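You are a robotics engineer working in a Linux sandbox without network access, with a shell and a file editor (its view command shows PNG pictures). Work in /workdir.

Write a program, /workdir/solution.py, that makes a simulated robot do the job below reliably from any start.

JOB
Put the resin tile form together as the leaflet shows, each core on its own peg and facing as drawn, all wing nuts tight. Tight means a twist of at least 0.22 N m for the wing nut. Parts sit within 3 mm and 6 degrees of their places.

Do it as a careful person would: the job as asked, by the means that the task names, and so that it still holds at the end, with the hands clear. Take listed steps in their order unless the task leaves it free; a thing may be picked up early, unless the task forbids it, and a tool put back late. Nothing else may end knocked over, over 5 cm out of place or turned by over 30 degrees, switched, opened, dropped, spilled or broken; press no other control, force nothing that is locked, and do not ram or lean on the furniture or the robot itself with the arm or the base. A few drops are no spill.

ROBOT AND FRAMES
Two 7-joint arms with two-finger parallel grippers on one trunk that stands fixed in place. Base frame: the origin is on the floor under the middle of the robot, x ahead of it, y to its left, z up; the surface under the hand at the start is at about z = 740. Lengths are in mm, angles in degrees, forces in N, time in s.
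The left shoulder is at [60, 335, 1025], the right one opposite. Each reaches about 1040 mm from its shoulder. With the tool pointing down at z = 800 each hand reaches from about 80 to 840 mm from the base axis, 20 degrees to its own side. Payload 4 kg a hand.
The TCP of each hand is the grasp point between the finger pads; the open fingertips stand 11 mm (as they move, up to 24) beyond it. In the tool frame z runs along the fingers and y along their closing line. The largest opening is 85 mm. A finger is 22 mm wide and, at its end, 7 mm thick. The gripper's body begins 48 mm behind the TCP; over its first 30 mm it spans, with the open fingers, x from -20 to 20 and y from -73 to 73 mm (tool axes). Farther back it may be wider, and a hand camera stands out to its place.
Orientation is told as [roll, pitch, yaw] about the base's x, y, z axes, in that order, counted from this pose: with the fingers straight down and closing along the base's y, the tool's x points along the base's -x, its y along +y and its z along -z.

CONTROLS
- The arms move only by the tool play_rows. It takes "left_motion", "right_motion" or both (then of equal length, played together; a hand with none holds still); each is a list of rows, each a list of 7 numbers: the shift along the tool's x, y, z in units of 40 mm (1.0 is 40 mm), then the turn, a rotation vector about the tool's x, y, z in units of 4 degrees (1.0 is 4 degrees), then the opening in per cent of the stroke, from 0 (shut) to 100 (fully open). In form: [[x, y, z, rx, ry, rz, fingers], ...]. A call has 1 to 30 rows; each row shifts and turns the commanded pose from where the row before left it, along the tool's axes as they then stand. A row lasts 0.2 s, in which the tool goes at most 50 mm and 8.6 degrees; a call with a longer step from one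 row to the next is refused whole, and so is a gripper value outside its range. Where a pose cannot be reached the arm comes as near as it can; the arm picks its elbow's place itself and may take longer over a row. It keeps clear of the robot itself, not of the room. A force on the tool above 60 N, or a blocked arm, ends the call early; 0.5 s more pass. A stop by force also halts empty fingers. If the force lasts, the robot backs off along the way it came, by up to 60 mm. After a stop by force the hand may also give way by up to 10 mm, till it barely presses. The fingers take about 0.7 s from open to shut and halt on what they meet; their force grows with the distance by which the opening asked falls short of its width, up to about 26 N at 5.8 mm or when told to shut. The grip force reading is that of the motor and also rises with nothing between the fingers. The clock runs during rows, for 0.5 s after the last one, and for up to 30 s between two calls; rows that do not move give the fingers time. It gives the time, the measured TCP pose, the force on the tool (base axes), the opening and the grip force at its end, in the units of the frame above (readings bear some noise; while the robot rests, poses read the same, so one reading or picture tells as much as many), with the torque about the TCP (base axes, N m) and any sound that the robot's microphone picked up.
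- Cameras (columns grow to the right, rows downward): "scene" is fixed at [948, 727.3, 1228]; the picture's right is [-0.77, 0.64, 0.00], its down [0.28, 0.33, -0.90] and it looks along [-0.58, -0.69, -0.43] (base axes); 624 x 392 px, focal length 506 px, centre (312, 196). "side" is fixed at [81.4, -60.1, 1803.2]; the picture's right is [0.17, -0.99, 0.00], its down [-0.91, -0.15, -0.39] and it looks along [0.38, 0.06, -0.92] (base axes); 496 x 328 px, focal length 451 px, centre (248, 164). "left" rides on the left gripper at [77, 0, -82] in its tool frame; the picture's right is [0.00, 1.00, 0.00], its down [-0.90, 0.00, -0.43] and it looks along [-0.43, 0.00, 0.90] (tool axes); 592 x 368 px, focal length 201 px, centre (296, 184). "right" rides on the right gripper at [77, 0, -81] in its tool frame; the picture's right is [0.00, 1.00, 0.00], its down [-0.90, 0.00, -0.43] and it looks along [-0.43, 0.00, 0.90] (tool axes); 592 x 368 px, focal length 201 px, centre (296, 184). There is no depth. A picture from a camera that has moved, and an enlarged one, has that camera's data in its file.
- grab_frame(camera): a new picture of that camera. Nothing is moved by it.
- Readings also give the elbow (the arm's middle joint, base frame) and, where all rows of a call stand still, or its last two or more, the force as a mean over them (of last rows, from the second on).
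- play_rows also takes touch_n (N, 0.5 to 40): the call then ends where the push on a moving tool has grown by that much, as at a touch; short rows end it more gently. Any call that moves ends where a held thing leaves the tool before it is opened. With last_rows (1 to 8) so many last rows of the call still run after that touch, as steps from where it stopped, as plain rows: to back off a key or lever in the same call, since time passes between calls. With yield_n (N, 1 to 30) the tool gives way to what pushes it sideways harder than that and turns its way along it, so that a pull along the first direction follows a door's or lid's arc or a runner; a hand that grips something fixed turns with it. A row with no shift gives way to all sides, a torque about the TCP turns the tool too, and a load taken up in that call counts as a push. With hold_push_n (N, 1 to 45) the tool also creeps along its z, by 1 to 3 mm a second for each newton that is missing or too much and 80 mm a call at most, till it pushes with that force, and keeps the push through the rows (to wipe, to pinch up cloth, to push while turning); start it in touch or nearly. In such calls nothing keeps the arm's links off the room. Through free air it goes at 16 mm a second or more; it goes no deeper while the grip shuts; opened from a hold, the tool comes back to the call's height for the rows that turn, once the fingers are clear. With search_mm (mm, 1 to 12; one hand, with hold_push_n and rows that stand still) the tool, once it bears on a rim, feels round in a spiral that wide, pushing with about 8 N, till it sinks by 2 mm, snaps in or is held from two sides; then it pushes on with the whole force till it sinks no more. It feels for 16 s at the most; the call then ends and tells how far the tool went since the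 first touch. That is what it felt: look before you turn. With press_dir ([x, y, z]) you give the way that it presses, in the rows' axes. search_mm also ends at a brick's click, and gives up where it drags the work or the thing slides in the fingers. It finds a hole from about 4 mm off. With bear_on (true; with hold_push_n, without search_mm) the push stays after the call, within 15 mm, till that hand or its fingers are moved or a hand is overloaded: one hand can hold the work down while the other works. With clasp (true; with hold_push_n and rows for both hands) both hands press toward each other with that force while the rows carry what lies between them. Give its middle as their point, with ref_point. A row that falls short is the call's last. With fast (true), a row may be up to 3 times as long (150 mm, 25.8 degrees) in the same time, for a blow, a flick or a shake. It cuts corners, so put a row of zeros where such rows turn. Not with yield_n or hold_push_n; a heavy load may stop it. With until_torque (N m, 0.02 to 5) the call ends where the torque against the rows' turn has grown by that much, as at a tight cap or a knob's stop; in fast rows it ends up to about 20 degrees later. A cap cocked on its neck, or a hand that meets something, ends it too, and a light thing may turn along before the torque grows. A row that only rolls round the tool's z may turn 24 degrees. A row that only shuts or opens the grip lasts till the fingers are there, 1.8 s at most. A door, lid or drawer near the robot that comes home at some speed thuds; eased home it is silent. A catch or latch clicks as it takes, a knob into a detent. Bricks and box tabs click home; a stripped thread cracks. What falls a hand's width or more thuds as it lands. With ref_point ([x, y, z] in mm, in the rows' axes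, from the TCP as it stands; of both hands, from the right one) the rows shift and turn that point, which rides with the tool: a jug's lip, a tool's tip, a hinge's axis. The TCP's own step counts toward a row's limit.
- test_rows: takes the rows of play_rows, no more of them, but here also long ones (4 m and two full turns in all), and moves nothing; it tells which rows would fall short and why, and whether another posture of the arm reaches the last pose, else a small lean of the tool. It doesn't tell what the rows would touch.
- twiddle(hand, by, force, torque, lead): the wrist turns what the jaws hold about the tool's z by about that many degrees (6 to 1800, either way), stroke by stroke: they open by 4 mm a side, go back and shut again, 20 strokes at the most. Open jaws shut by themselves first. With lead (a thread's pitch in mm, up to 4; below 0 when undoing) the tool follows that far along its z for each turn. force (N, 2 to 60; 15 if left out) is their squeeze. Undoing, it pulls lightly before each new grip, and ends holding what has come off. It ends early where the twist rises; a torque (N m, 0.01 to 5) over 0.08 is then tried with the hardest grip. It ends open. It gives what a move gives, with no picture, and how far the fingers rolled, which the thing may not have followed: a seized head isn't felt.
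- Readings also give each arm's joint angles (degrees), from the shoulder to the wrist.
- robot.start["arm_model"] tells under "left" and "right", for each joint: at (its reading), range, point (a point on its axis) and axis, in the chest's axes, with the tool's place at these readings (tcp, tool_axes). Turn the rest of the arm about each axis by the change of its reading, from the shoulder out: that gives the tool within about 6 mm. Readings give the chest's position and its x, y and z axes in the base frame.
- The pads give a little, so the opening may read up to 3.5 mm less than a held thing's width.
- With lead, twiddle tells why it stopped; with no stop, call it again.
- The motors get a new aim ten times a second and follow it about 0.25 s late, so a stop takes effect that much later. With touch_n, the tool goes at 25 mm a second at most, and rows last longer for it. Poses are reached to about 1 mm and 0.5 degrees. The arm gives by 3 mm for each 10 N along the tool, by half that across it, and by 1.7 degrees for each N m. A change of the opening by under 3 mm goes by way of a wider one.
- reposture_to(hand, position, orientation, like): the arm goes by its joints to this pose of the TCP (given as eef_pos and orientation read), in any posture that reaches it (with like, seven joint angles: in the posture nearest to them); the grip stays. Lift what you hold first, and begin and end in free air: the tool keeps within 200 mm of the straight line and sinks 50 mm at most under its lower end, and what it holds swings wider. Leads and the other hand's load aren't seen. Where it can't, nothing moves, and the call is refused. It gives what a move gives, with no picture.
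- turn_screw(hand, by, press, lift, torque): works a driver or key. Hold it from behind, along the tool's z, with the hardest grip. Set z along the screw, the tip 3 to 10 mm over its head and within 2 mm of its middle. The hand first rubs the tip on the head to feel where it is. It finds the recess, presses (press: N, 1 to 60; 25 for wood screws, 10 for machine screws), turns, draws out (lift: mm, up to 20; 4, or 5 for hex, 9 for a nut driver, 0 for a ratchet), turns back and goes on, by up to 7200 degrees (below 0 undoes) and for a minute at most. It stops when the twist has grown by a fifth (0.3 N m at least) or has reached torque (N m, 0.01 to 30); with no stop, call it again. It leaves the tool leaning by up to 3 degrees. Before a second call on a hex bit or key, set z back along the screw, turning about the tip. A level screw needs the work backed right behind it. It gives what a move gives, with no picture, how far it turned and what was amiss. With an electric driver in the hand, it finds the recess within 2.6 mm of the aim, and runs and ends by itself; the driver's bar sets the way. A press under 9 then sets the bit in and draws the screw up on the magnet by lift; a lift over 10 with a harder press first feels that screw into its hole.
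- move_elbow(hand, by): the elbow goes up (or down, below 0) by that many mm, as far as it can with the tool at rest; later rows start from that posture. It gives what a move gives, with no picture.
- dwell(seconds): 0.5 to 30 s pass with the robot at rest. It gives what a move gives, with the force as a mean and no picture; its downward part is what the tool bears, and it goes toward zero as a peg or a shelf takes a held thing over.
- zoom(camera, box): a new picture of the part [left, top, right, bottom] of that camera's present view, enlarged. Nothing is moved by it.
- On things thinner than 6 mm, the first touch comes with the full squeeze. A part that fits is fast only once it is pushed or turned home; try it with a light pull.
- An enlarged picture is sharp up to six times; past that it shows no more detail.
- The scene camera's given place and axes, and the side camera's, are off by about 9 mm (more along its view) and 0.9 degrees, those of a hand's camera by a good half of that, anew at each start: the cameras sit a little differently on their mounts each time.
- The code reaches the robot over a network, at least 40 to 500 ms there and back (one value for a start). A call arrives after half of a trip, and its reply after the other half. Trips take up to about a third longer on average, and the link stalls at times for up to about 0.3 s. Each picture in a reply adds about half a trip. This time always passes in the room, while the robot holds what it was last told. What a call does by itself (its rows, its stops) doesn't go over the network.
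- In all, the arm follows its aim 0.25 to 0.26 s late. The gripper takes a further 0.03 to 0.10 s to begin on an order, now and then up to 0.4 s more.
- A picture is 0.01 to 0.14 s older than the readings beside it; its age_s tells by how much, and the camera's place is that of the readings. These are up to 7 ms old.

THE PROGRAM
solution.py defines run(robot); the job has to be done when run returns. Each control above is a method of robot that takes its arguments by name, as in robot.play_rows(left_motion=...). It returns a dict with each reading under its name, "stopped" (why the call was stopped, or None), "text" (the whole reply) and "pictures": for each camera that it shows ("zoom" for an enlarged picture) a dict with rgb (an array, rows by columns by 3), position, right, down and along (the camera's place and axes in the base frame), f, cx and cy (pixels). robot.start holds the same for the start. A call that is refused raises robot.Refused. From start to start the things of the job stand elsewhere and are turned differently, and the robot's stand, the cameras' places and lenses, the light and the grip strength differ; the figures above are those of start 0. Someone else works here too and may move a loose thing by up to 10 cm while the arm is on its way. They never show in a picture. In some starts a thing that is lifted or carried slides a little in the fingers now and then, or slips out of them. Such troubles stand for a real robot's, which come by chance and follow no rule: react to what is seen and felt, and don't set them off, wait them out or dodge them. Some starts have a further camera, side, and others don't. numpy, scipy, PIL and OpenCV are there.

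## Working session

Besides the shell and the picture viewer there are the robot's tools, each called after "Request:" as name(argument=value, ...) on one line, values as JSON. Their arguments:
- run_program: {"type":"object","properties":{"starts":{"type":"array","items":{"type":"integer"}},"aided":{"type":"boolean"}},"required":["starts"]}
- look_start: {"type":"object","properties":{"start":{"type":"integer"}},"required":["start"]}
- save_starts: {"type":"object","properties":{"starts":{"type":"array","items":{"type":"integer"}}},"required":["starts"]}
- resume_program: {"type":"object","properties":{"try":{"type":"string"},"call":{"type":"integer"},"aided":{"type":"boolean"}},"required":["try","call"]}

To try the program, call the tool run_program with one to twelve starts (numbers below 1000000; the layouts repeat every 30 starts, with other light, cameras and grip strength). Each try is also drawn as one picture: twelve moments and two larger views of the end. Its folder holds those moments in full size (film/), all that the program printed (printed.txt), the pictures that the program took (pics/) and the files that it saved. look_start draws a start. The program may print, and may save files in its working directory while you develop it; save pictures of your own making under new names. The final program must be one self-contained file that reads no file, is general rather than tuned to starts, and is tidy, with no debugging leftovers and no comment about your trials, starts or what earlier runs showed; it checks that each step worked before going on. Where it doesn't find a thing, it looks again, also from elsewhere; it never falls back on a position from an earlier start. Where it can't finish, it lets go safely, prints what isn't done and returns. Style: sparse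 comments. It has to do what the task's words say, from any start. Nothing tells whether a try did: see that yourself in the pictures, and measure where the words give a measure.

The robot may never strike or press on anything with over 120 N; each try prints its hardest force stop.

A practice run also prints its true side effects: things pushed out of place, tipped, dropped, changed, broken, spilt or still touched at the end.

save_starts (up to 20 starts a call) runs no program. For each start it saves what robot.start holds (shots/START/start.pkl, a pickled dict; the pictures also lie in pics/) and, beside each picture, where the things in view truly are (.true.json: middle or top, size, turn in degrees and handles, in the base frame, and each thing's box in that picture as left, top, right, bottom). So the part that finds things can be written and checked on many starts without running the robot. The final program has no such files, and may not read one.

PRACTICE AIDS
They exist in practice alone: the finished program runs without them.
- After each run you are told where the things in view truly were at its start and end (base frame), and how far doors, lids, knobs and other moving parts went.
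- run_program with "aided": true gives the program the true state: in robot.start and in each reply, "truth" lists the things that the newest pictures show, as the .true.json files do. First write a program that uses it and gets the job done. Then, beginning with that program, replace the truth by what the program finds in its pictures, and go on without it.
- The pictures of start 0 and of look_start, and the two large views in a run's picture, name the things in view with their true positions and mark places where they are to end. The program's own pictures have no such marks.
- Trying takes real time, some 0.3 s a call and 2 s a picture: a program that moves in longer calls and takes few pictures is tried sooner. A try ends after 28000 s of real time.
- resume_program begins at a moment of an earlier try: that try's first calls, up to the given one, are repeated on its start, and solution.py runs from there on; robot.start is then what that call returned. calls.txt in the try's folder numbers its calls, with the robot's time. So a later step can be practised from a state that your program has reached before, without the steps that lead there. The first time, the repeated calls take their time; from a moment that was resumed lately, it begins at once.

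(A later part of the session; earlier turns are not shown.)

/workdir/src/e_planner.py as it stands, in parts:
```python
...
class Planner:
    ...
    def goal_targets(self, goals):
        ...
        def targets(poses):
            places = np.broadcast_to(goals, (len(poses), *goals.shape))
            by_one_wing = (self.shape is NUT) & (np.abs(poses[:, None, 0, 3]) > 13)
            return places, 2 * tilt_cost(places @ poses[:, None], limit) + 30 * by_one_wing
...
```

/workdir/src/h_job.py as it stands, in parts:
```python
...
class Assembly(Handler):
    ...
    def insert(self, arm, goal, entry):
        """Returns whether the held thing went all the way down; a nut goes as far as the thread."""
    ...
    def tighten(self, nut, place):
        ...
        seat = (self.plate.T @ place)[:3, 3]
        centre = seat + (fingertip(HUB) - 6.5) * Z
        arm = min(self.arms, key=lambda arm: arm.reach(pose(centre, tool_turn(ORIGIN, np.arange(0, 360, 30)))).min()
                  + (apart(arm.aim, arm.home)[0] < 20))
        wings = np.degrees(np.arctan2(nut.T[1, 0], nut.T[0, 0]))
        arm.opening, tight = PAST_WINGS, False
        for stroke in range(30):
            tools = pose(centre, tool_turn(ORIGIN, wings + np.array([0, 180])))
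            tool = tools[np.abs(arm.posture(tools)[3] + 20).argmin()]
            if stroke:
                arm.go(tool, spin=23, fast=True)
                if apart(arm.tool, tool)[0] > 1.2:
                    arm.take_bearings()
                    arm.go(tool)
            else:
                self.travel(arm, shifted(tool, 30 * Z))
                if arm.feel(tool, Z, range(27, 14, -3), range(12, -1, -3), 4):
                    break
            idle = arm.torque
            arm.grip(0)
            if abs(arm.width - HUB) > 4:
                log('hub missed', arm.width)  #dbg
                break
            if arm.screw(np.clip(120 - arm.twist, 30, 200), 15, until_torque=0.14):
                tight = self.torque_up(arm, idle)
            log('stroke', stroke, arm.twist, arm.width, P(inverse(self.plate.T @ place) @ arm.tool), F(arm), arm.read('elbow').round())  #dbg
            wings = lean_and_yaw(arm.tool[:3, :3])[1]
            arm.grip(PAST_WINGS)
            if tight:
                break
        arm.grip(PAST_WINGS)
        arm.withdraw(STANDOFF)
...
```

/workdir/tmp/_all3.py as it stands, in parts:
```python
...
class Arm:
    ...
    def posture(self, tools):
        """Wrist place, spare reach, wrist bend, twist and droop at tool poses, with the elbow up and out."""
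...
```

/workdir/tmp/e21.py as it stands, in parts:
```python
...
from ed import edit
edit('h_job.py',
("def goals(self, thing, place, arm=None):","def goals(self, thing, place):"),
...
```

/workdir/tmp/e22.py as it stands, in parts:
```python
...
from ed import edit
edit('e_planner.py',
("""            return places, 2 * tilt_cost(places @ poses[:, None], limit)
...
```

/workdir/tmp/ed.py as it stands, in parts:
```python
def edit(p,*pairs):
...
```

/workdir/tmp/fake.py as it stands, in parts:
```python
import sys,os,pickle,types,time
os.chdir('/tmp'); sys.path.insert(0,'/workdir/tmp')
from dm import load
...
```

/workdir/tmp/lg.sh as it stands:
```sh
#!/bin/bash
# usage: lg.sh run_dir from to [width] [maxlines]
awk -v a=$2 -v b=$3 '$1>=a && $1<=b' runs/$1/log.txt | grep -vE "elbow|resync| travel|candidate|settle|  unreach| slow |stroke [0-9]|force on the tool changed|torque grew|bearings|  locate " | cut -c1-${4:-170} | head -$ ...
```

Request:
run_program(starts=[93,97,18,20,92,16], aided=true)

```text
start 93: the program ran to its end; ended at 705 s after 396 calls; force stops 0; side effects: none; picture: runs/021_start93/film.png
truly, at the start (base frame, mm): floor liner middle [542.0, 315.0, 766.0], turned 0.0 degrees; grooved wall middle [542.0, 195.0, 772.0], turned 0.0 degrees; clamp bar middle [632.0, 459.0, 745.0], turned 107.0 degrees; grooved wall middle [542.0, 247.0, 772.0], turned 0.0 degrees; clamp bar middle [488.0, 405.0, 760.0], turned -105.0 degrees; divider middle [637.0, -205.0, 768.0], turned -90.0 degrees; divider middle [637.0, -247.0, 768.0], turned -90.0 degrees; divider middle [637.0, -289.0, 768.0], turned -90.0 degrees; divider middle [637.0, -331.0, 768.0], turned -90.0 degrees; divider middle [637.0, -373.0, 768.0],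 turned -90.0 degrees; red triangle core middle [715.0, -38.0, 760.0], turned -108.0 degrees; green round core middle [650.0, -468.0, 760.0], turned 176.0 degrees; yellow diamond core middle [572.0, -350.0, 775.0], turned 77.0 degrees; blue cross core middle [421.0, -231.0, 775.0], turned 97.0 degrees; wing nut middle [728.0, -291.0, 749.0], turned 50.0 degrees; wing nut middle [372.0, -331.0, 749.0], turned 66.0 degrees
truly, at the end (base frame, mm): floor liner middle [542.0, 315.0, 766.0], turned 0.0 degrees; grooved wall middle [542.0, 195.0, 772.0], turned 0.0 degrees; clamp bar middle [632.0, 459.0, 745.0], turned 107.0 degrees; grooved wall middle [542.0, 247.0, 772.0], turned 0.0 degrees; clamp bar middle [488.0, 405.0, 760.0], turned -105.0 degrees; divider middle [637.0, -205.0, 768.0], turned -90.0 degrees; divider middle [637.0, -247.0, 768.0], turned -90.0 degrees; divider middle [637.0, -289.0, 768.0], turned -90.0 degrees; divider middle [637.0, -331.0, 768.0], turned -90.0 degrees; divider middle [637.0, -373.0, 768.0], turned -90.0 degrees; red triangle core middle [715.0, -38.0, 760.0], turned -108.0 degrees; green round core middle [650.0, -468.0, 760.0], turned 176.0 degrees; yellow diamond core middle [572.0, -350.0, 775.0], turned 77.0 degrees; blue cross core middle [421.0, -231.0, 775.0], turned 97.0 degrees; wing nut middle [599.0, -117.0, 826.0], turned -64.0 degrees; wing nut middle [527.0, -117.0, 826.0], turned -140.0 degrees

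start 97: the program ran to its end; ended at 736 s after 392 calls; force stops 0; side effects: none; picture: runs/021_start97/film.png
truly, at the start (base frame, mm): floor liner middle [492.0, 315.0, 766.0], turned 0.0 degrees; grooved wall middle [540.0, 182.0, 772.0], turned -5.0 degrees; clamp bar middle [676.0, 318.0, 753.0], turned -20.0 degrees; grooved wall middle [556.0, 453.0, 757.0], turned 167.0 degrees; clamp bar middle [342.0, 313.0, 760.0], turned -178.0 degrees; divider middle [587.0, -205.0, 768.0], turned -90.0 degrees; divider middle [587.0, -247.0, 768.0], turned -90.0 degrees; divider middle [587.0, -289.0, 768.0], turned -90.0 degrees; divider middle [587.0, -331.0, 768.0], turned -90.0 degrees; divider middle [587.0, -373.0, 768.0], turned -90.0 degrees; red triangle core middle [417.0, -454.0, 760.0], turned -119.0 degrees; green round core middle [668.0, 25.0, 760.0], turned -160.0 degrees; yellow diamond core middle [354.0, -433.0, 760.0], turned 39.0 degrees; blue cross core middle [440.0, -239.0, 775.0], turned -32.0 degrees; wing nut middle [516.0, -258.0, 764.0], turned -3.0 degrees; wing nut middle [635.0, -154.0, 764.0], turned -170.0 degrees
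truly, at the end (base frame, mm): floor liner middle [492.0, 315.0, 766.0], turned 0.0 degrees; grooved wall middle [540.0, 182.0, 772.0], turned -5.0 degrees; clamp bar middle [676.0, 318.0, 753.0], turned -20.0 degrees; grooved wall middle [556.0, 453.0, 757.0], turned 167.0 degrees; clamp bar middle [342.0, 313.0, 760.0], turned -178.0 degrees; divider middle [587.0, -205.0, 768.0], turned -90.0 degrees; divider middle [587.0, -247.0, 768.0], turned -90.0 degrees; divider middle [587.0, -289.0, 768.0], turned -90.0 degrees; divider middle [587.0, -331.0, 768.0], turned -90.0 degrees; divider middle [587.0, -373.0, 768.0], turned -90.0 degrees; red triangle core middle [417.0, -454.0, 760.0], turned -119.0 degrees; green round core middle [668.0, 25.0, 760.0], turned -160.0 degrees; yellow diamond core middle [354.0, -433.0, 760.0], turned 39.0 degrees; blue cross core middle [440.0, -239.0, 775.0], turned -32.0 degrees; wing nut middle [547.0, -116.0, 826.0], turned 122.0 degrees; wing nut middle [476.0, 118.0, 826.0], turned -44.0 degrees

start 18: the program ran to its end; ended at 838 s after 373 calls; force stops 0; side effects: none; picture: runs/021_start18/film.png
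truly, at the start (base frame, mm): floor liner middle [542.0, 265.0, 766.0], turned 0.0 degrees; grooved wall middle [511.0, 142.0, 772.0], turned -177.0 degrees; clamp bar middle [429.0, 421.0, 745.0], turned 20.0 degrees; grooved wall middle [542.0, 197.0, 772.0], turned 0.0 degrees; clamp bar middle [568.0, 373.0, 759.0], turned -29.0 degrees; divider middle [637.0, -255.0, 768.0], turned -90.0 degrees; divider middle [637.0, -297.0, 768.0], turned -90.0 degrees; divider middle [637.0, -339.0, 768.0], turned -90.0 degrees; divider middle [637.0, -381.0, 768.0], turned -90.0 degrees; divider middle [637.0, -423.0, 768.0], turned -90.0 degrees; red triangle core middle [502.0, -517.0, 760.0], turned 31.0 degrees; green round core middle [427.0, -322.0, 775.0], turned -146.0 degrees; yellow diamond core middle [359.0, -316.0, 760.0], turned -45.0 degrees; blue cross core middle [731.0, -321.0, 760.0], turned -112.0 degrees; wing nut middle [371.0, -489.0, 749.0], turned 95.0 degrees; wing nut middle [369.0, -432.0, 749.0], turned 119.0 degrees
truly, at the end (base frame, mm): floor liner middle [542.0, 265.0, 766.0], turned 0.0 degrees; grooved wall middle [511.0, 142.0, 772.0], turned -177.0 degrees; clamp bar middle [429.0, 421.0, 745.0], turned 20.0 degrees; grooved wall middle [542.0, 197.0, 772.0], turned 0.0 degrees; clamp bar middle [568.0, 373.0, 759.0], turned -29.0 degrees; divider middle [637.0, -255.0, 768.0], turned -90.0 degrees; divider middle [637.0, -297.0, 768.0], turned -90.0 degrees; divider middle [637.0, -339.0, 768.0], turned -90.0 degrees; divider middle [637.0, -381.0, 768.0], turned -90.0 degrees; divider middle [637.0, -423.0, 768.0], turned -90.0 degrees; red triangle core middle [502.0, -517.0, 760.0], turned 31.0 degrees; green round core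 middle [427.0, -322.0, 775.0], turned -146.0 degrees; yellow diamond core middle [359.0, -316.0, 760.0], turned -45.0 degrees; blue cross core middle [731.0, -321.0, 760.0], turned -112.0 degrees; wing nut middle [527.0, -168.0, 826.0], turned -56.0 degrees; wing nut middle [527.0, 66.0, 826.0], turned 129.0 degrees

start 20: the program ran to its end; ended at 815 s after 388 calls; force stops 0; side effects: none; picture: runs/021_start20/film.png
truly, at the start (base frame, mm): floor liner middle [542.0, 265.0, 766.0], turned 0.0 degrees; grooved wall middle [575.0, 138.0, 772.0], turned 4.0 degrees; clamp bar middle [466.0, 397.0, 755.0], turned -2.0 degrees; grooved wall middle [542.0, 197.0, 772.0], turned 0.0 degrees; clamp bar middle [688.0, 354.0, 760.0], turned -124.0 degrees; divider middle [637.0, -255.0, 768.0], turned -90.0 degrees; divider middle [637.0, -297.0, 768.0], turned -90.0 degrees; divider middle [637.0, -339.0, 768.0], turned -90.0 degrees; divider middle [637.0, -381.0, 768.0], turned -90.0 degrees; divider middle [637.0, -423.0, 768.0], turned -90.0 degrees; red triangle core middle [673.0, -192.0, 775.0], turned 68.0 degrees; green round core middle [424.0, -151.0, 775.0], turned 76.0 degrees; yellow diamond core middle [486.0, -226.0, 775.0], turned 170.0 degrees; blue cross core middle [458.0, -55.0, 775.0], turned -64.0 degrees; wing nut middle [508.0, -370.0, 764.0], turned 78.0 degrees; wing nut middle [648.0, -483.0, 749.0], turned -141.0 degrees
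truly, at the end (base frame, mm): floor liner middle [542.0, 265.0, 766.0], turned 0.0 degrees; grooved wall middle [575.0, 138.0, 772.0], turned 4.0 degrees; clamp bar middle [466.0, 397.0, 755.0], turned -2.0 degrees; grooved wall middle [542.0, 197.0, 772.0], turned 0.0 degrees; clamp bar middle [688.0, 354.0, 760.0], turned -124.0 degrees; divider middle [637.0, -255.0, 768.0], turned -90.0 degrees; divider middle [637.0, -297.0, 768.0], turned -90.0 degrees; divider middle [637.0, -339.0, 768.0], turned -90.0 degrees; divider middle [637.0, -381.0, 768.0], turned -90.0 degrees; divider middle [637.0, -423.0, 768.0], turned -90.0 degrees; red triangle core middle [673.0, -192.0, 775.0], turned 68.0 degrees; green round core middle [424.0, -151.0, 775.0], turned 76.0 degrees; yellow diamond core middle [486.0, -226.0, 775.0], turned 170.0 degrees; blue cross core middle [458.0, -55.0, 775.0], turned -64.0 degrees; wing nut middle [598.0, 67.0, 826.0], turned 116.0 degrees; wing nut middle [597.0, -167.0, 826.0], turned 112.0 degrees

start 92: the program ran to its end; ended at 739 s after 408 calls; force stops 0; side effects: none; picture: runs/021_start92/film.png
truly, at the start (base frame, mm): floor liner middle [492.0, 365.0, 766.0], turned 0.0 degrees; grooved wall middle [492.0, 245.0, 772.0], turned 0.0 degrees; clamp bar middle [486.0, 473.0, 759.0], turned -159.0 degrees; grooved wall middle [379.0, 73.0, 772.0], turned -81.0 degrees; clamp bar middle [610.0, 525.0, 745.0], turned 49.0 degrees; divider middle [587.0, -155.0, 768.0], turned -90.0 degrees; divider middle [587.0, -197.0, 768.0], turned -90.0 degrees; divider middle [587.0, -239.0, 768.0], turned -90.0 degrees; divider middle [587.0, -281.0, 768.0], turned -90.0 degrees; divider middle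 [587.0, -323.0, 768.0], turned -90.0 degrees; red triangle core middle [627.0, -27.0, 775.0], turned 39.0 degrees; green round core middle [356.0, -119.0, 775.0], turned 179.0 degrees; yellow diamond core middle [424.0, -245.0, 775.0], turned -166.0 degrees; blue cross core middle [350.0, -369.0, 775.0], turned 144.0 degrees; wing nut middle [458.0, -439.0, 749.0], turned 98.0 degrees; wing nut middle [414.0, -407.0, 749.0], turned 178.0 degrees
truly, at the end (base frame, mm): floor liner middle [492.0, 365.0, 766.0], turned 0.0 degrees; grooved wall middle [492.0, 245.0, 772.0], turned 0.0 degrees; clamp bar middle [486.0, 473.0, 759.0], turned -159.0 degrees; grooved wall middle [379.0, 73.0, 772.0], turned -81.0 degrees; clamp bar middle [610.0, 525.0, 745.0], turned 49.0 degrees; divider middle [587.0, -155.0, 768.0], turned -90.0 degrees; divider middle [587.0, -197.0, 768.0], turned -90.0 degrees; divider middle [587.0, -239.0, 768.0], turned -90.0 degrees; divider middle [587.0, -281.0, 768.0], turned -90.0 degrees; divider middle [587.0, -323.0, 768.0], turned -90.0 degrees; red triangle core middle [627.0, -27.0, 775.0], turned 39.0 degrees; green round core middle [356.0, -119.0, 775.0], turned 179.0 degrees; yellow diamond core middle [424.0, -245.0, 775.0], turned -166.0 degrees; blue cross core middle [350.0, -369.0, 775.0], turned 144.0 degrees; wing nut middle [548.0, 167.0, 827.0], turned -96.0 degrees; wing nut middle [476.0, -67.0, 826.0], turned 136.0 degrees

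start 16: the program ran to its end; ended at 760 s after 416 calls; force stops 0; side effects: none; picture: runs/021_start16/film.png
truly, at the start (base frame, mm): floor liner middle [542.0, 265.0, 766.0], turned 0.0 degrees; grooved wall middle [497.0, 139.0, 772.0], turned 173.0 degrees; clamp bar middle [476.0, 388.0, 754.0], turned 70.0 degrees; grooved wall middle [542.0, 197.0, 772.0], turned 0.0 degrees; clamp bar middle [728.0, 381.0, 745.0], turned 25.0 degrees; divider middle [637.0, -255.0, 768.0], turned -90.0 degrees; divider middle [637.0, -297.0, 768.0], turned -90.0 degrees; divider middle [637.0, -339.0, 768.0], turned -90.0 degrees; divider middle [637.0, -381.0, 768.0], turned -90.0 degrees; divider middle [637.0, -423.0, 768.0], turned -90.0 degrees; red triangle core middle [541.0, -417.0, 775.0], turned -90.0 degrees; green round core middle [436.0, -294.0, 775.0], turned 110.0 degrees; yellow diamond core middle [437.0, -537.0, 760.0], turned -4.0 degrees; blue cross core middle [654.0, -178.0, 775.0], turned 9.0 degrees; wing nut middle [470.0, -412.0, 764.0], turned -135.0 degrees; wing nut middle [666.0, -496.0, 749.0], turned -148.0 degrees
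truly, at the end (base frame, mm): floor liner middle [542.0, 265.0, 766.0], turned 0.0 degrees; grooved wall middle [497.0, 139.0, 772.0], turned 173.0 degrees; clamp bar middle [476.0, 388.0, 754.0], turned 70.0 degrees; grooved wall middle [542.0, 197.0, 772.0], turned 0.0 degrees; clamp bar middle [728.0, 381.0, 745.0], turned 25.0 degrees; divider middle [637.0, -255.0, 768.0], turned -90.0 degrees; divider middle [637.0, -297.0, 768.0], turned -90.0 degrees; divider middle [637.0, -339.0, 768.0], turned -90.0 degrees; divider middle [637.0, -381.0, 768.0], turned -90.0 degrees; divider middle [637.0, -423.0, 768.0], turned -90.0 degrees; red triangle core middle [541.0, -417.0, 775.0], turned -90.0 degrees; green round core middle [436.0, -294.0, 775.0], turned 110.0 degrees; yellow diamond core middle [437.0, -537.0, 760.0], turned -4.0 degrees; blue cross core middle [654.0, -178.0, 775.0], turned 9.0 degrees; wing nut middle [526.0, 67.0, 826.0], turned 125.0 degrees; wing nut middle [597.0, -168.0, 826.0], turned 113.0 degrees
```

```bash
cd /workdir; for r in runs/021_*; do echo "== $r"; grep -E 'RESULT|PRINT|searched|lowered|confirm|touched$|SOUND| form' $r/log.txt | sed -E 's/F\[[^]]*\]T\[[^]]*\]//; s/true.*//' | cut -c1-110; done | head -150
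```

```text
== runs/021_start16
210 PRINT wing nut: stopped in row 28 (right hand): the held thing left the tool; the commanded pose is now th
280 lowered False at [-0.2 -0.4 0.1]^[-0.1 0.2]0.4 
315 lowered True at [0.5 0.8 6.6]^[0.3 0.1]-0.2 
318 confirm 0.87 [-0.6 -0.2 6.6]^[0.3 0.1]0.2 
388 RESULT 6.64 turned 2.82 now [1.1 0.1 3.6]^[0.0 0.4]66.0
435 lowered True at [0.2 1.0 12.8]^[-0.1 -0.1]0.1 
439 searched [-0.5 0.2 5.3]^[-0.2 -0.5]-0.2  stopped in row 3 (right hand): it sank and bears again, or is hel
441 confirm 0.89 [1.1 -0.5 5.3]^[-0.2 -0.5]0.2 
510 RESULT 5.34 turned 2.73 now [-1.0 -0.5 3.2]^[0.2 0.2]125.4
556 lowered True at [-0.6 0.4 12.2]^[0.0 -0.3]0.3 
560 searched [1.6 -0.4 5.0]^[0.2 -0.0]0.3  stopped in row 3 (right hand): it sank and bears again, or is held 
563 confirm 0.83 [1.5 0.2 5.0]^[0.2 -0.0]0.0 
634 RESULT 5.01 turned 2.86 now [-1.2 -0.9 3.6]^[0.1 -0.2]112.7
675 lowered True at [0.2 -0.4 5.7]^[-0.1 -0.1]-0.2 
678 confirm 0.85 [-1.0 -0.5 5.7]^[-0.1 -0.1]-0.5 
746 RESULT 5.71 turned 2.65 now [-1.3 -0.6 2.9]^[-0.0 0.1]125.1
755 form [-0.7 -0.6 -0.0]^[0.0 -0.0]-0.3 0.83 #32
== runs/021_start18
267 lowered True at [-0.6 0.6 13.5]^[0.0 -0.2]0.1 
272 searched [-3.9 1.9 6.3]^[0.0 -0.7]-0.3  stopped in row 3 (left hand): it sank and bears again, or is held 
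276 confirm 0.79 [-1.5 1.3 6.3]^[0.0 -0.7]-0.1 
370 RESULT 5.57 turned 2.83 now [0.0 0.4 2.3]^[-0.1 -0.3]62.9
430 lowered True at [-0.4 0.6 12.0]^[0.0 0.2]0.1 
439 searched [-1.5 -1.8 4.9]^[1.3 -0.1]-1.0  stopped in row 3 (right hand): it sank and bears again, or is hel
442 confirm 0.86 [-0.4 -1.8 4.9]^[1.3 -0.1]-0.9 
543 RESULT 6.13 turned 3.06 now [0.5 -0.4 3.8]^[0.2 -0.1]127.9
591 lowered True at [-0.7 1.7 5.0]^[-0.1 0.2]0.1 
594 confirm 0.85 [-0.6 -0.3 5.0]^[-0.1 0.2]0.3 
676 RESULT 5.03 turned 2.70 now [0.7 -1.0 4.1]^[-2.5 -1.5]110.3
723 lowered True at [0.4 0.7 13.8]^[-0.1 0.1]-0.1 
730 searched [-1.5 -0.5 5.1]^[0.4 -0.8]0.0  stopped in row 3 (right hand): it sank and bears again, or is held
733 confirm 0.86 [-0.0 -1.5 5.1]^[0.4 -0.8]0.0 
818 RESULT 5.05 turned 2.66 now [0.8 -0.9 4.8]^[-1.5 0.1]123.7
831 form [0.7 -1.3 0.0]^[-0.0 0.0]-0.0 0.82 #26
== runs/021_start20
260 lowered True at [0.7 -0.2 13.6]^[-0.2 -0.2]-0.1 
264 searched [-1.1 0.6 3.5]^[0.1 -0.4]-0.1  stopped in row 3 (right hand): it sank and bears again, or is held
267 confirm 0.82 [-0.2 1.5 3.5]^[0.1 -0.4]-0.2 
349 RESULT 3.53 turned 2.68 now [1.0 -0.6 3.2]^[-0.2 -0.2]115.9
392 lowered True at [0.2 1.1 5.0]^[0.1 -0.1]0.2 
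396 confirm 0.91 [0.7 -0.0 5.0]^[0.1 -0.1]-0.0 
482 RESULT 5.04 turned 2.72 now [-0.1 0.6 3.5]^[0.2 0.1]131.2
532 lowered True at [0.3 -0.1 0.3]^[0.1 -0.1]-0.0 
544 form [-0.5 0.5 0.0]^[-0.0 0.0]-0.2 0.83 #18
585 lowered True at [0.0 0.5 13.2]^[0.3 0.0]0.3 
588 searched [0.1 -0.7 5.6]^[0.3 0.7]0.4  stopped in row 3 (right hand): it sank and bears again, or is held f
591 confirm 0.85 [-0.1 -0.3 5.6]^[0.3 0.7]0.2 
672 RESULT 5.57 turned 2.77 now [0.7 0.0 3.9]^[-0.1 0.0]112.7
714 lowered True at [-0.0 -0.4 6.0]^[-0.2 0.2]-0.1 
717 confirm 0.89 [0.2 -0.2 6.0]^[-0.2 0.2]-0.4 
798 RESULT 5.96 turned 2.83 now [-0.2 -1.0 3.3]^[0.2 0.1]121.2
808 form [-0.2 -1.0 0.0]^[-0.0 0.0]-0.0 0.83 #29
== runs/021_start92
223 lowered True at [-1.0 0.6 -0.0]^[0.3 0.4]-0.2 
272 lowered False at [0.6 -2.0 -1.7]^[0.2 0.1]-0.1 
316 lowered True at [-0.0 0.5 5.3]^[-0.2 -0.3]0.0 
319 confirm 0.84 [0.4 -0.7 5.3]^[-0.2 -0.3]0.1 
381 RESULT 5.30 turned 1.77 now [-0.9 0.0 4.7]^[0.1 0.1]83.7
427 lowered True at [-0.5 0.0 5.3]^[0.1 -0.2]0.1 
430 confirm 0.91 [0.7 -0.7 5.3]^[0.1 -0.2]0.2 
504 RESULT 5.35 turned 2.72 now [-1.2 -0.1 3.3]^[-0.2 0.0]133.2
540 lowered True at [0.5 1.1 12.8]^[-0.3 0.2]0.2 
545 searched [-0.5 1.6 3.9]^[0.2 0.3]-0.0  stopped in row 3 (right hand): it sank and bears again, or is held 
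548 confirm 0.83 [-0.3 -0.5 3.9]^[0.2 0.3]-0.1 
620 RESULT 3.95 turned 2.65 now [-1.1 -0.1 3.5]^[0.1 0.3]126.9
654 lowered True at [0.6 -0.3 5.1]^[-0.1 0.0]0.3 
657 confirm 0.90 [-0.6 0.8 5.1]^[-0.1 0.0]0.3 
724 RESULT 5.14 turned 2.71 now [-0.1 -0.4 3.1]^[0.0 0.5]136.5
733 form [-0.6 -0.4 -0.0]^[-0.0 0.0]0.1 0.84 #30
== runs/021_start93
226 lowered True at [0.7 -0.7 6.4]^[-0.3 -0.1]0.2 
229 confirm 0.80 [1.3 0.3 6.4]^[-0.3 -0.1]0.1 
288 RESULT 6.42 turned 1.79 now [0.8 0.7 2.6]^[0.6 -0.2]78.7
334 lowered True at [-0.4 0.3 6.0]^[-0.1 -0.0]-0.3 
337 confirm 0.86 [0.7 0.8 6.0]^[-0.1 -0.0]0.2 
410 RESULT 6.05 turned 2.65 now [1.3 0.1 3.4]^[-0.1 0.1]127.5
448 lowered True at [-0.1 0.0 6.7]^[0.3 0.1]-0.1 
451 confirm 0.85 [-0.8 -0.1 6.7]^[0.3 0.1]0.2 
523 RESULT 6.72 turned 2.93 now [-0.2 0.1 3.2]^[-0.3 0.2]115.6
563 lowered True at [0.4 -0.2 0.2]^[-0.3 -0.0]0.1 
602 lowered True at [0.2 -0.9 13.5]^[0.0 0.0]-0.1 
607 searched [1.4 -1.4 4.4]^[-0.0 -0.4]-0.1  stopped in row 3 (left hand): it sank and bears again, or is held
610 confirm 0.49 [0.1 -0.3 4.4]^[0.0 -0.4]2.5 
688 RESULT 5.95 turned 2.92 now [1.2 0.3 3.2]^[-0.0 0.1]39.7
700 form [0.7 0.5 0.0]^[-0.0 0.0]0.2 0.80 #28
== runs/021_start97
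219 PRINT wing nut: stopped in row 23 (left hand): the held thing left the tool; the commanded pose is now the
286 lowered True at [-0.3 0.1 5.1]^[0.1 -0.4]0.1 
289 confirm 0.88 [0.0 0.7 5.1]^[0.1 -0.4]-0.2 
356 RESULT 5.09 turned 1.79 now [-0.7 0.3 3.8]^[0.2 -0.7]75.1
409 lowered True at [0.1 0.6 13.3]^[0.0 -0.2]0.1 
414 searched [-1.6 -0.3 5.8]^[0.3 -0.3]-0.4  stopped in row 3 (right hand): it sank and bears again, or is hel
416 confirm 0.90 [-0.6 0.3 5.8]^[0.3 -0.3]-0.6 
491 RESULT 5.81 turned 2.71 now [-0.1 0.0 3.8]^[-0.1 -0.0]135.7
529 lowered True at [0.3 0.3 13.1]^[0.1 -0.2]-0.3 
534 searched [-1.4 -0.5 5.3]^[0.1 0.0]-0.3  stopped in row 3 (right hand): it sank and bears again, or is held
536 confirm 0.84 [-0.4 0.1 5.3]^[0.1 0.0]0.1 
611 RESULT 5.27 turned 2.75 now [0.5 1.2 3.9]^[-0.1 0.1]122.4
648 lowered True at [0.0 0.6 6.4]^[-0.1 0.1]-0.0 
650 confirm 0.84 [-0.7 1.0 6.4]^[-0.1 0.1]0.0 
722 RESULT 6.40 turned 2.62 now [-0.1 1.1 3.7]^[-0.0 -0.3]135.4
730 form [-0.2 0.8 0.0]^[-0.0 0.0]-0.1 0.84 #29
```

```bash
cd /workdir; grep -E ' stroke' runs/021_start93/log.txt | head -12 | cut -c1-190; grep -E ' stroke' runs/021_start18/log.txt | head -12 | cut -c1-190;  grep -h -E 'gripped.* 3.30' runs/021_*/log.txt | cut -c1-150; grep -c 'did not close' runs/021_*/log.txt; grep -E 'stroke' runs/020_start93/log.txt | head -5; grep -B8 -A6 'lowered True at \[0.3 -0.1 0.3' runs/021_start20/log.txt | cut -c1-220
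```

```text
240 stroke 0 143.10 False 99.50 14.00 [0.3 0.2 16.9]v[-0 -0]37 F[0.0 -0.4 -0.9]T[0.01 0.01 0.01] F[2.2 1.6 0.3]T[0.04 -0.06 0.03]
250 stroke 1 147.00 False 72.40 14.20 [0.2 -1.0 19.0]v[0 0]70 F[-0.6 0.0 1.5]T[-0.01 -0.04 0.01] F[-0.7 -0.6 -2.7]T[0.01 -0.02 -0.04]
256 stroke 2 47.50 False 114.10 14.50 [-0.8 0.1 17.3]v[-0 0]22 F[1.2 -0.2 0.5]T[-0.02 -0.02 0.01] F[-3.2 0.6 0.2]T[-0.02 0.01 0.02]
264 stroke 3 131.50 False 64.90 14.50 [0.6 0.7 16.8]v[-0 -0]71 F[-0.8 1.9 0.0]T[0.02 0.04 0.01] F[-1.4 2.2 0.3]T[0.07 0.02 -0.01]
269 stroke 4 55.00 False 113.20 14.50 [-0.2 0.3 17.4]v[-0 -0]16 F[-3.4 1.0 1.2]T[0.00 0.00 -0.02] F[-0.2 -0.6 0.1]T[0.03 0.00 -0.03]
278 stroke 5 118.50 False 75.30 14.10 [0.2 0.3 17.8]v[0 0]77 F[1.6 -0.6 0.8]T[-0.04 -0.01 -0.03] F[-2.7 -1.1 0.5]T[-0.04 0.03 0.02]
347 stroke 0 79.80 False 111.30 14.10 [0.4 0.3 17.7]v[0 0]100 F[-1.3 -2.3 0.1]T[0.01 0.00 0.01] F[0.1 -0.2 0.5]T[-0.01 0.01 -0.03]
358 stroke 1 154.00 False 80.60 14.30 [-0.7 0.3 18.2]v[0 0]126 F[0.3 -0.2 -0.4]T[0.02 0.03 0.03] F[-0.2 0.3 -0.6]T[0.02 0.00 -0.04]
369 stroke 2 180.00 False 80.10 14.40 [-0.4 -0.2 17.8]v[0 0]126 F[0.2 1.2 1.9]T[-0.01 -0.04 0.00] F[-0.6 0.3 1.5]T[0.03 0.00 0.02]
379 stroke 3 179.30 False 78.10 14.30 [-0.6 -1.3 16.7]v[0 -0]126 F[-0.5 2.2 0.0]T[0.04 0.02 0.05] F[-0.7 -1.7 -0.3]T[-0.04 -0.06 0.03]
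389 stroke 4 179.40 False 79.00 14.50 [-0.6 -0.2 18.3]v[-0 0]126 F[-1.9 -0.4 0.2]T[0.00 -0.02 -0.02] F[-2.2 -2.7 0.6]T[-0.02 -0.02 0.03]
400 stroke 5 180.30 False 83.10 14.70 [-0.1 0.8 17.3]v[0 0]126 F[-1.1 -0.5 1.7]T[-0.01 0.05 0.06] F[-0.7 2.4 -0.2]T[0.03 0.04 0.00]
300 stroke 0 129.50 False 86.10 14.40 [-1.8 -0.6 18.0]v[0 0]50 F[-0.1 0.2 0.0]T[-0.01 0.01 -0.02] F[-4.5 -0.5 -0.2]T[0.00 0.08 0.03]
311 stroke 1 165.60 False 80.80 14.50 [-0.2 1.8 18.0]v[0 -0]64 F[-2.1 1.3 0.5]T[0.00 0.03 -0.03] F[-2.6 3.7 0.0]T[0.08 0.10 0.02]
322 stroke 2 179.40 False 67.60 14.60 [-0.2 1.5 18.9]v[0 0]65 F[-2.7 1.7 1.8]T[0.05 0.04 -0.01] F[-1.2 2.9 -1.4]T[0.14 -0.01 0.01]
335 stroke 3 183.40 False 77.10 14.30 [-0.5 0.3 17.5]v[-0 0]61 F[-2.6 0.5 0.2]T[0.01 0.03 -0.03] F[-4.0 0.9 0.7]T[0.04 0.02 0.01]
347 stroke 4 179.00 False 70.00 14.70 [-0.9 0.1 18.0]v[0 0]62 F[-3.0 0.9 1.0]T[0.04 0.06 0.00] F[-0.6 -1.2 -0.1]T[0.02 -0.03 -0.01]
358 stroke 5 180.20 False 80.30 14.40 [-0.9 0.7 18.1]v[0 -0]62 F[-3.1 1.0 2.1]T[0.02 0.03 0.00] F[1.0 -2.7 -0.3]T[0.04 -0.02 0.02]
469 stroke 0 200.00 False 67.70 14.60 [-2.2 3.1 16.9]v[0 0]129 F[-0.4 -1.5 0.6]T[-0.02 0.02 0.04] F[-2.7 3.6 -1.3]T[0.12 0.01 0.02]
482 stroke 1 179.30 False 68.20 14.40 [-0.8 1.3 17.4]v[0 0]130 F[-0.3 -0.2 0.1]T[0.00 -0.06 0.01] F[-2.8 -0.2 0.3]T[0.06 0.07 0.01]
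492 stroke 2 180.40 False 81.80 14.10 [-1.1 1.3 17.6]v[-0 0]129 F[0.3 0.5 -1.2]T[0.00 -0.06 -0.01] F[-2.5 -1.3 1.1]T[0.05 0.06 0.02]
503 stroke 3 181.50 False 78.00 14.10 [-0.4 0.2 18.0]v[0 0]127 F[0.4 -0.8 0.2]T[-0.02 0.02 0.00] F[-2.9 -0.5 -0.6]T[0.01 0.06 0.03]
516 stroke 4 181.00 False 81.90 14.50 [0.1 0.1 17.0]v[-0 0]126 F[-1.2 -0.1 -0.1]T[-0.04 0.08 0.00] F[-0.4 -1.6 0.8]T[0.04 0.02 0.00]
528 stroke 5 178.50 False 70.80 14.30 [-0.4 0.4 17.2]v[-0 -0]127 F[-2.1 -0.7 -1.0]T[0.01 0.03 -0.01] F[-3.5 -0.9 0.0]T[-0.03 0.09 0.04]
264 gripped 3.70 3.30 [-0.1 -0.2 -0.2]^[0.3 0.4]0.1 F[0.0 1.0 0.7]T[-0.02 0.00 0.03]
402 gripped 3.60 3.30 [-0.0 0.8 -0.9]^[-0.2 -0.1]-0.1 F[0.0 -0.5 -0.4]T[-0.01 0.03 -0.03]
508 gripped 3.90 3.30 [-0.4 -0.0 0.0]^[-0.1 -0.4]0.0 F[0.1 -0.4 0.2]T[-0.01 0.01 0.01]
546 gripped 3.30 3.30 [1.2 1.3 -0.4]^[-0.4 0.0]-0.0 F[-0.2 -0.3 0.1]T[-0.01 0.01 0.00]
212 gripped 3.80 3.30 [-0.9 -0.5 -0.1]^[-0.1 0.3]0.1 F[-0.3 -0.5 -0.1]T[0.00 -0.02 -0.03]
runs/021_start16/log.txt:0
runs/021_start18/log.txt:0
runs/021_start20/log.txt:0
runs/021_start92/log.txt:0
runs/021_start93/log.txt:0
runs/021_start97/log.txt:0
1145 stroke 0 85.10 14.40 [1.0 0.5 16.9]v[0 -0]60 F[0.5 3.3 -0.1]T[0.07 -0.06 0.02] [375.00 280.00 1298.00]
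1156 stroke 1 89.00 14.30 [-1.3 0.0 17.2]v[-0 -0]60 F[1.7 -2.5 0.3]T[0.05 0.03 0.05] [367.00 267.00 1306.00]
1166 stroke 2 87.70 14.30 [-0.7 -0.9 17.6]v[0 0]60 F[-3.8 -0.9 -0.1]T[0.01 0.04 0.00] [371.00 270.00 1304.00]
1176 stroke 3 89.90 14.40 [-1.0 -0.4 17.1]v[0 0]59 F[-1.8 -2.8 1.3]T[0.00 0.00 0.02] [367.00 265.00 1303.00]
1186 stroke 4 89.50 14.20 [-1.3 -0.5 17.6]v[0 0]58 F[-2.6 -1.2 0.0]T[0.00 0.02 0.03] [369.00 267.00 1306.00]
515   travel right [415.6 30.1 845.3]v[-0 0]-180 16 0 True 0
523     elbow [289.00 -178.00 1346.00] [35.00 40.00 -17.00 90.00 14.00 52.00 -56.00] [207.00 57.00 69.00 47.00] off 0.54
523 in hand 3.90 0.76 [-0.1 0.0 0.0][-0.0 0.0 0.0] | slid 0.76 [-0.3 0.1 0.3][-0.0 -0.3 0.0] true[-1.9 -0.1 0.4]y-180t1  #17
523 put down [-135.0 80.0 -5.5]^[-0.0 0.0]0.0 [415.7 30.2 792.2]v[-0 0]-180 1.95
523   travel right [415.7 30.2 820.2]v[-0 0]-180 7 0 True 0
526     elbow [294.00 -169.00 1331.00] [35.00 43.00 -16.00 91.00 14.00 49.00 -57.00] [212.00 54.00 70.00 44.00] off 0.53
529   bearings [0.7 -0.1 1.0]^[-0.2 -0.3]0.0
532   stop call 253 stopped in row 14 (right hand): the force on the tool changed by as much as was asked; the commanded pose now lies on the row's line, as far along as the tool got
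532 lowered True at [0.3 -0.1 0.3]^[0.1 -0.1]-0.0 F[-1.4 -0.9 0.6]T[-0.01 0.02 -0.03]
536   travel right [480.4 -152.6 938.7]v[10 -17]-165 10 0 True 0
539     elbow [177.00 -331.00 1428.00] [2.00 17.00 -24.00 114.00 10.00 30.00 -16.00] [140.00 38.00 43.00 29.00] off 1.41
539   travel right [464.5 23.7 951.0]v[-17 -10]-180 9 0 True 0
544     elbow [231.00 -124.00 1346.00] [52.00 40.00 0.00 70.00 19.00 79.00 -57.00] [122.00 88.00 70.00 50.00] off 9.97
544 form [-0.5 0.5 0.0]^[-0.0 0.0]-0.2 0.83 #18
544 ===== wing nut [36.00 -117.00 53.00] 1
```

```bash
cd /workdir; tmp/lg.sh 021_start20 488 560 230 30; tmp/lg.sh 021_start16 180 260 200 20;  tmp/lg.sh 021_start97 190 260 200 20
```

```text
494 located wing nut [649.0 -482.9 748.7]^[-0.0 0.0]39.0 0.81 moved (0.45 0.61) true[-1.0 -0.1 0.3]y-141t0 #14
494 plan right 7.53 1 grasp [-13.0 0.0 28.8]v[0 0]180 3.30 tool [638.9 -491.1 777.5]v[-0 0]-141
500 last look 0.87 (0.01 0.04) true[-1.0 -0.1 0.3]y-141t0 #15
508 gripped 3.90 3.30 [-0.4 -0.0 0.0]^[-0.1 -0.4]0.0 F[0.1 -0.4 0.2]T[-0.01 0.01 0.01]
515 in hand 3.90 0.80 [-1.2 -0.2 -0.5][0.0 -0.2 -0.0] | slid 0.79 [-1.5 -0.1 0.1][0.0 -1.2 0.0] true[-2.2 -0.3 -0.0]y-150t1  #16
523 in hand 3.90 0.76 [-0.1 0.0 0.0][-0.0 0.0 0.0] | slid 0.76 [-0.3 0.1 0.3][-0.0 -0.3 0.0] true[-1.9 -0.1 0.4]y-180t1  #17
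523 put down [-135.0 80.0 -5.5]^[-0.0 0.0]0.0 [415.7 30.2 792.2]v[-0 0]-180 1.95
532 lowered True at [0.3 -0.1 0.3]^[0.1 -0.1]-0.0 F[-1.4 -0.9 0.6]T[-0.01 0.02 -0.03]
544 form [-0.5 0.5 0.0]^[-0.0 0.0]-0.2 0.83 #18
544 ===== wing nut [36.00 -117.00 53.00] 1
553 located wing nut [429.8 30.2 763.7]^[-0.0 0.0]0.6 0.83 moved (1.58 0.62) true[-0.8 -0.2 0.3]y-180t0 #19
553 plan right 2.23 2 grasp [0.0 0.0 18.8]v[-0 -0]-90 33.60 tool [429.8 30.2 782.4]v[-0 0]-89
559 last look 0.87 (0.10 0.27) true[-0.7 -0.2 0.3]y-180t0 #20
188 located wing nut [390.7 -354.3 763.9]^[-0.0 0.0]53.0 0.83 moved (1.29 3.20) true[79.3 -57.7 0.1]y-135t0 #4
188 plan right 2.73 1 grasp [-0.0 -0.0 18.8]v[0 -0]90 33.60 tool [390.7 -354.3 782.7]v[-0 0]143
195 last look 0.87 (0.01 0.02) true[79.3 -57.7 0.1]y-135t0 #5
201 gripped 33.60 33.60 [-0.2 -0.2 -0.8]^[-0.0 0.1]0.3 F[0.8 -1.1 0.0]T[0.03 0.00 -0.02]
210   stop call 120 stopped in row 28 (right hand): the held thing left the tool; the commanded pose is now the measured one
210 PRINT wing nut: stopped in row 28 (right hand): the held thing left the tool; the commanded pose is now the measured one; trying again
210 ===== wing nut [36.00 117.00 53.00] 1
216 NOT located wing nut 14 0.16 #6
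228 located wing nut [491.0 65.6 765.2]^[-20.0 15.6]74.0 0.45 moved (75.75 50.32) true[-21.0 -477.6 -1.2]y-135t0 #7
238 located wing nut [491.8 65.1 763.9]^[0.0 -0.0]71.3 0.79 moved (1.61 25.53) true[-21.8 -477.1 0.1]y-135t0 #8
246 located wing nut [491.6 65.2 763.9]^[0.0 0.0]71.4 0.80 moved (0.25 0.03) true[-21.6 -477.2 0.1]y-135t0 #9
246 plan left 8.03 None grasp [-17.0 0.0 25.8]v[0 0]-0 3.30 tool [486.2 49.1 789.7]v[0 0]71
258 last look 0.41 (0.01 0.01) true[-21.6 -477.2 0.1]y-135t0 #10
192 located wing nut [321.9 -244.6 749.4]^[-0.0 -0.0]113.7 0.82 moved (0.77 17.07) true[194.1 -13.4 14.6]y-3t0 #4
192 plan left 8.86 7 grasp [13.0 0.0 28.8]v[0 -0]0 3.30 tool [316.7 -232.7 778.3]v[-0 -0]114
205 last look 0.90 (0.07 0.19) true[194.1 -13.4 14.6]y-3t0 #5
212 gripped 3.80 3.30 [-0.9 -0.5 -0.1]^[-0.1 0.3]0.1 F[-0.3 -0.5 -0.1]T[0.00 -0.02 -0.03]
219   stop call 120 stopped in row 23 (left hand): the held thing left the tool; the commanded pose is now the measured one
219 PRINT wing nut: stopped in row 23 (left hand): the held thing left the tool; the commanded pose is now the measured one; trying again
219 ===== wing nut [36.00 117.00 53.00] 1
226 NOT located wing nut 14 0.20 #6
237 located wing nut [385.8 39.0 762.6]^[6.6 -7.8]49.8 0.54 moved (82.78 22.51) true[249.2 -193.0 1.4]y-170t0 #7
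247 located wing nut [385.7 39.5 764.4]^[0.0 -0.0]49.3 0.83 moved (1.91 10.23) true[249.3 -193.5 -0.4]y-170t0 #8
257 located wing nut [385.8 39.2 763.5]^[-0.1 0.2]48.9 0.79 moved (0.98 0.44) true[249.2 -193.2 0.5]y-170t0 #9
257 plan left 2.23 0 grasp [0.0 0.0 18.8]v[-0 -0]90 33.60 tool [385.9 39.2 782.3]v[-0 0]139
```

```bash
cd /workdir; cat > tmp/e23.py <<'EOF'
import sys; sys.path.insert(0,'/workdir/tmp')
from ed import edit
edit('e_planner.py',("np.abs(poses[:, None, 0, 3]) > 13)","np.abs(poses[:, None, 0, 3]) > 11.5)"))
edit('h_job.py',("np.abs(arm.posture(tools)[3] + 20).argmin()","np.abs(arm.posture(tools)[3] + 45).argmin()"),
("np.clip(120 - arm.twist, 30, 200)","np.clip(125 - arm.twist, 30, 180)"))
EOF
python tmp/e23.py; python build.py debug; (python tmp/fake.py 2 2>&1 | tail -5) ; (python tmp/fake.py 19 2>&1 | tail -5)
```

```text
2117 lines
start 2 scan 18
The form is put together and the wing nuts are tight.
sim 997 real 85
start 19 scan 18
The form is put together and the wing nuts are tight.
sim 995 real 80
```

```bash
cd /workdir; grep -h -B12 'finds no way' runs/020_*/log.txt | cut -c1-210 | grep -v elbow | tail -30; cat tmp/lg.sh
```

```text
1050   travel left [711.0 343.9 881.4]v[0 -0]135 15 0 True 0
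1055   settle 23.21 0.92 ()
1055   locate clamp bar 14 (0.92/497 0.92/497 0.92/497 0.62/258 0.61/231 0.56/192)
1055 located clamp bar [675.5 318.3 752.8]^[2.6 23.1]-109.5 0.92 moved (0.32 0.40) true[0.5 -0.3 0.2]y-20t21 #77
1055 plan left 6.45 3 grasp [22.8 -0.0 24.8]v[0 20]180 22 tool [678.0 295.7 777.6]v[22 15]66
1055   unreachable [688.4 281.1 813.3]v[22 15]66 [5.00 109.00 99.00 45.00] left hand would fall short: row 9, 11 (row 9: joint 4, 6 at its end (1 is at the shoulder); short by 3.0 mm and 3.0 degrees; another po
1055   unreachable [688.4 281.1 813.3]v[22 15]66 [5.00 109.00 99.00 45.00] left hand would fall short: row 9, 10, 11 (row 9: joint 4, 6 at its end (1 is at the shoulder); short by 10.0 mm and 10.0 degrees; anot
1055   unreachable [688.4 281.1 813.3]v[22 15]66 [5.00 109.00 99.00 45.00] left hand would fall short: row 8, 9, 10, 11, 12, 13 (row 8: joint 4, 6 at its end (1 is at the shoulder); short by 7.0 mm and 6.0 degr
1055   unreachable [688.4 281.1 813.3]v[22 15]66 [5.00 109.00 99.00 45.00] left hand would fall short: row 11, 12, 13 (row 11: joint 4, 6 at its end (1 is at the shoulder); short by 7.0 mm and 2.0 degrees; anot
1055 travel left [688.4 281.1 813.3]v[22 15]66 0 0 False 4
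1055 PRINT clamp bar: the left hand finds no way; trying again
--
1067   travel left [711.2 344.2 881.3]v[0 -0]135 16 0 True 0
1072   settle 23.23 0.93 ()
1072   locate clamp bar 14 (0.93/505 0.93/505 0.93/505 0.65/285 0.56/190 0.47/114)
1072 located clamp bar [675.4 318.3 752.7]^[2.7 23.1]-109.5 0.93 moved (0.16 0.06) true[0.6 -0.3 0.3]y-20t21 #78
1072 plan left 6.45 3 grasp [22.8 0.0 24.8]v[0 20]0 22 tool [677.9 295.7 777.5]v[22 15]-114
1072   unreachable [688.3 281.1 813.2]v[22 15]-114 [5.00 109.00 -81.00 45.00] left hand would fall short: row 12 (row 12: joint 4, 6 at its end (1 is at the shoulder); short by 3.0 mm and 3.0 degrees; another p
1072   unreachable [688.3 281.1 813.2]v[22 15]-114 [5.00 109.00 -81.00 45.00] left hand would fall short: row 11, 12, 13, 14 (row 11: joint 4, 6 at its end (1 is at the shoulder); short by 3.0 mm and 3.0 degree
1072   unreachable [688.3 281.1 813.2]v[22 15]-114 [5.00 109.00 -81.00 45.00] left hand would fall short: row 10, 11, 12, 13, 14, 15, 16 (row 10: joint 4, 6 at its end (1 is at the shoulder); short by 7.0 mm an
1072   unreachable [688.3 281.1 813.2]v[22 15]-114 [5.00 109.00 -81.00 45.00] left hand would fall short: row 14, 15 (row 14: joint 4, 6 at its end (1 is at the shoulder); short by 5.0 mm and 2.0 degrees; anoth
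1072 travel left [688.3 281.1 813.2]v[22 15]-114 0 0 False 4
1072 PRINT clamp bar: the left hand finds no way; trying again
#!/bin/bash
# usage: lg.sh run_dir from to [width] [maxlines]
awk -v a=$2 -v b=$3 '$1>=a && $1<=b' runs/$1/log.txt | grep -vE "elbow|resync| travel|candidate|settle|  unreach| slow |stroke [0-9]|force on the tool changed|torque grew|bearings|  locate " | cut -c1-${4:-170} | head -${5:-70}
```

```bash
cd /workdir; rm -rf src_022; cp -r src src_022; df -h /workdir | tail -1; free -m | head -2
```

```text
/dev/vda        252G  7.1G   75G   9% /
               total        used        free      shared  buff/cache   available
Mem:            3987         419        3350          13         508        3567
```

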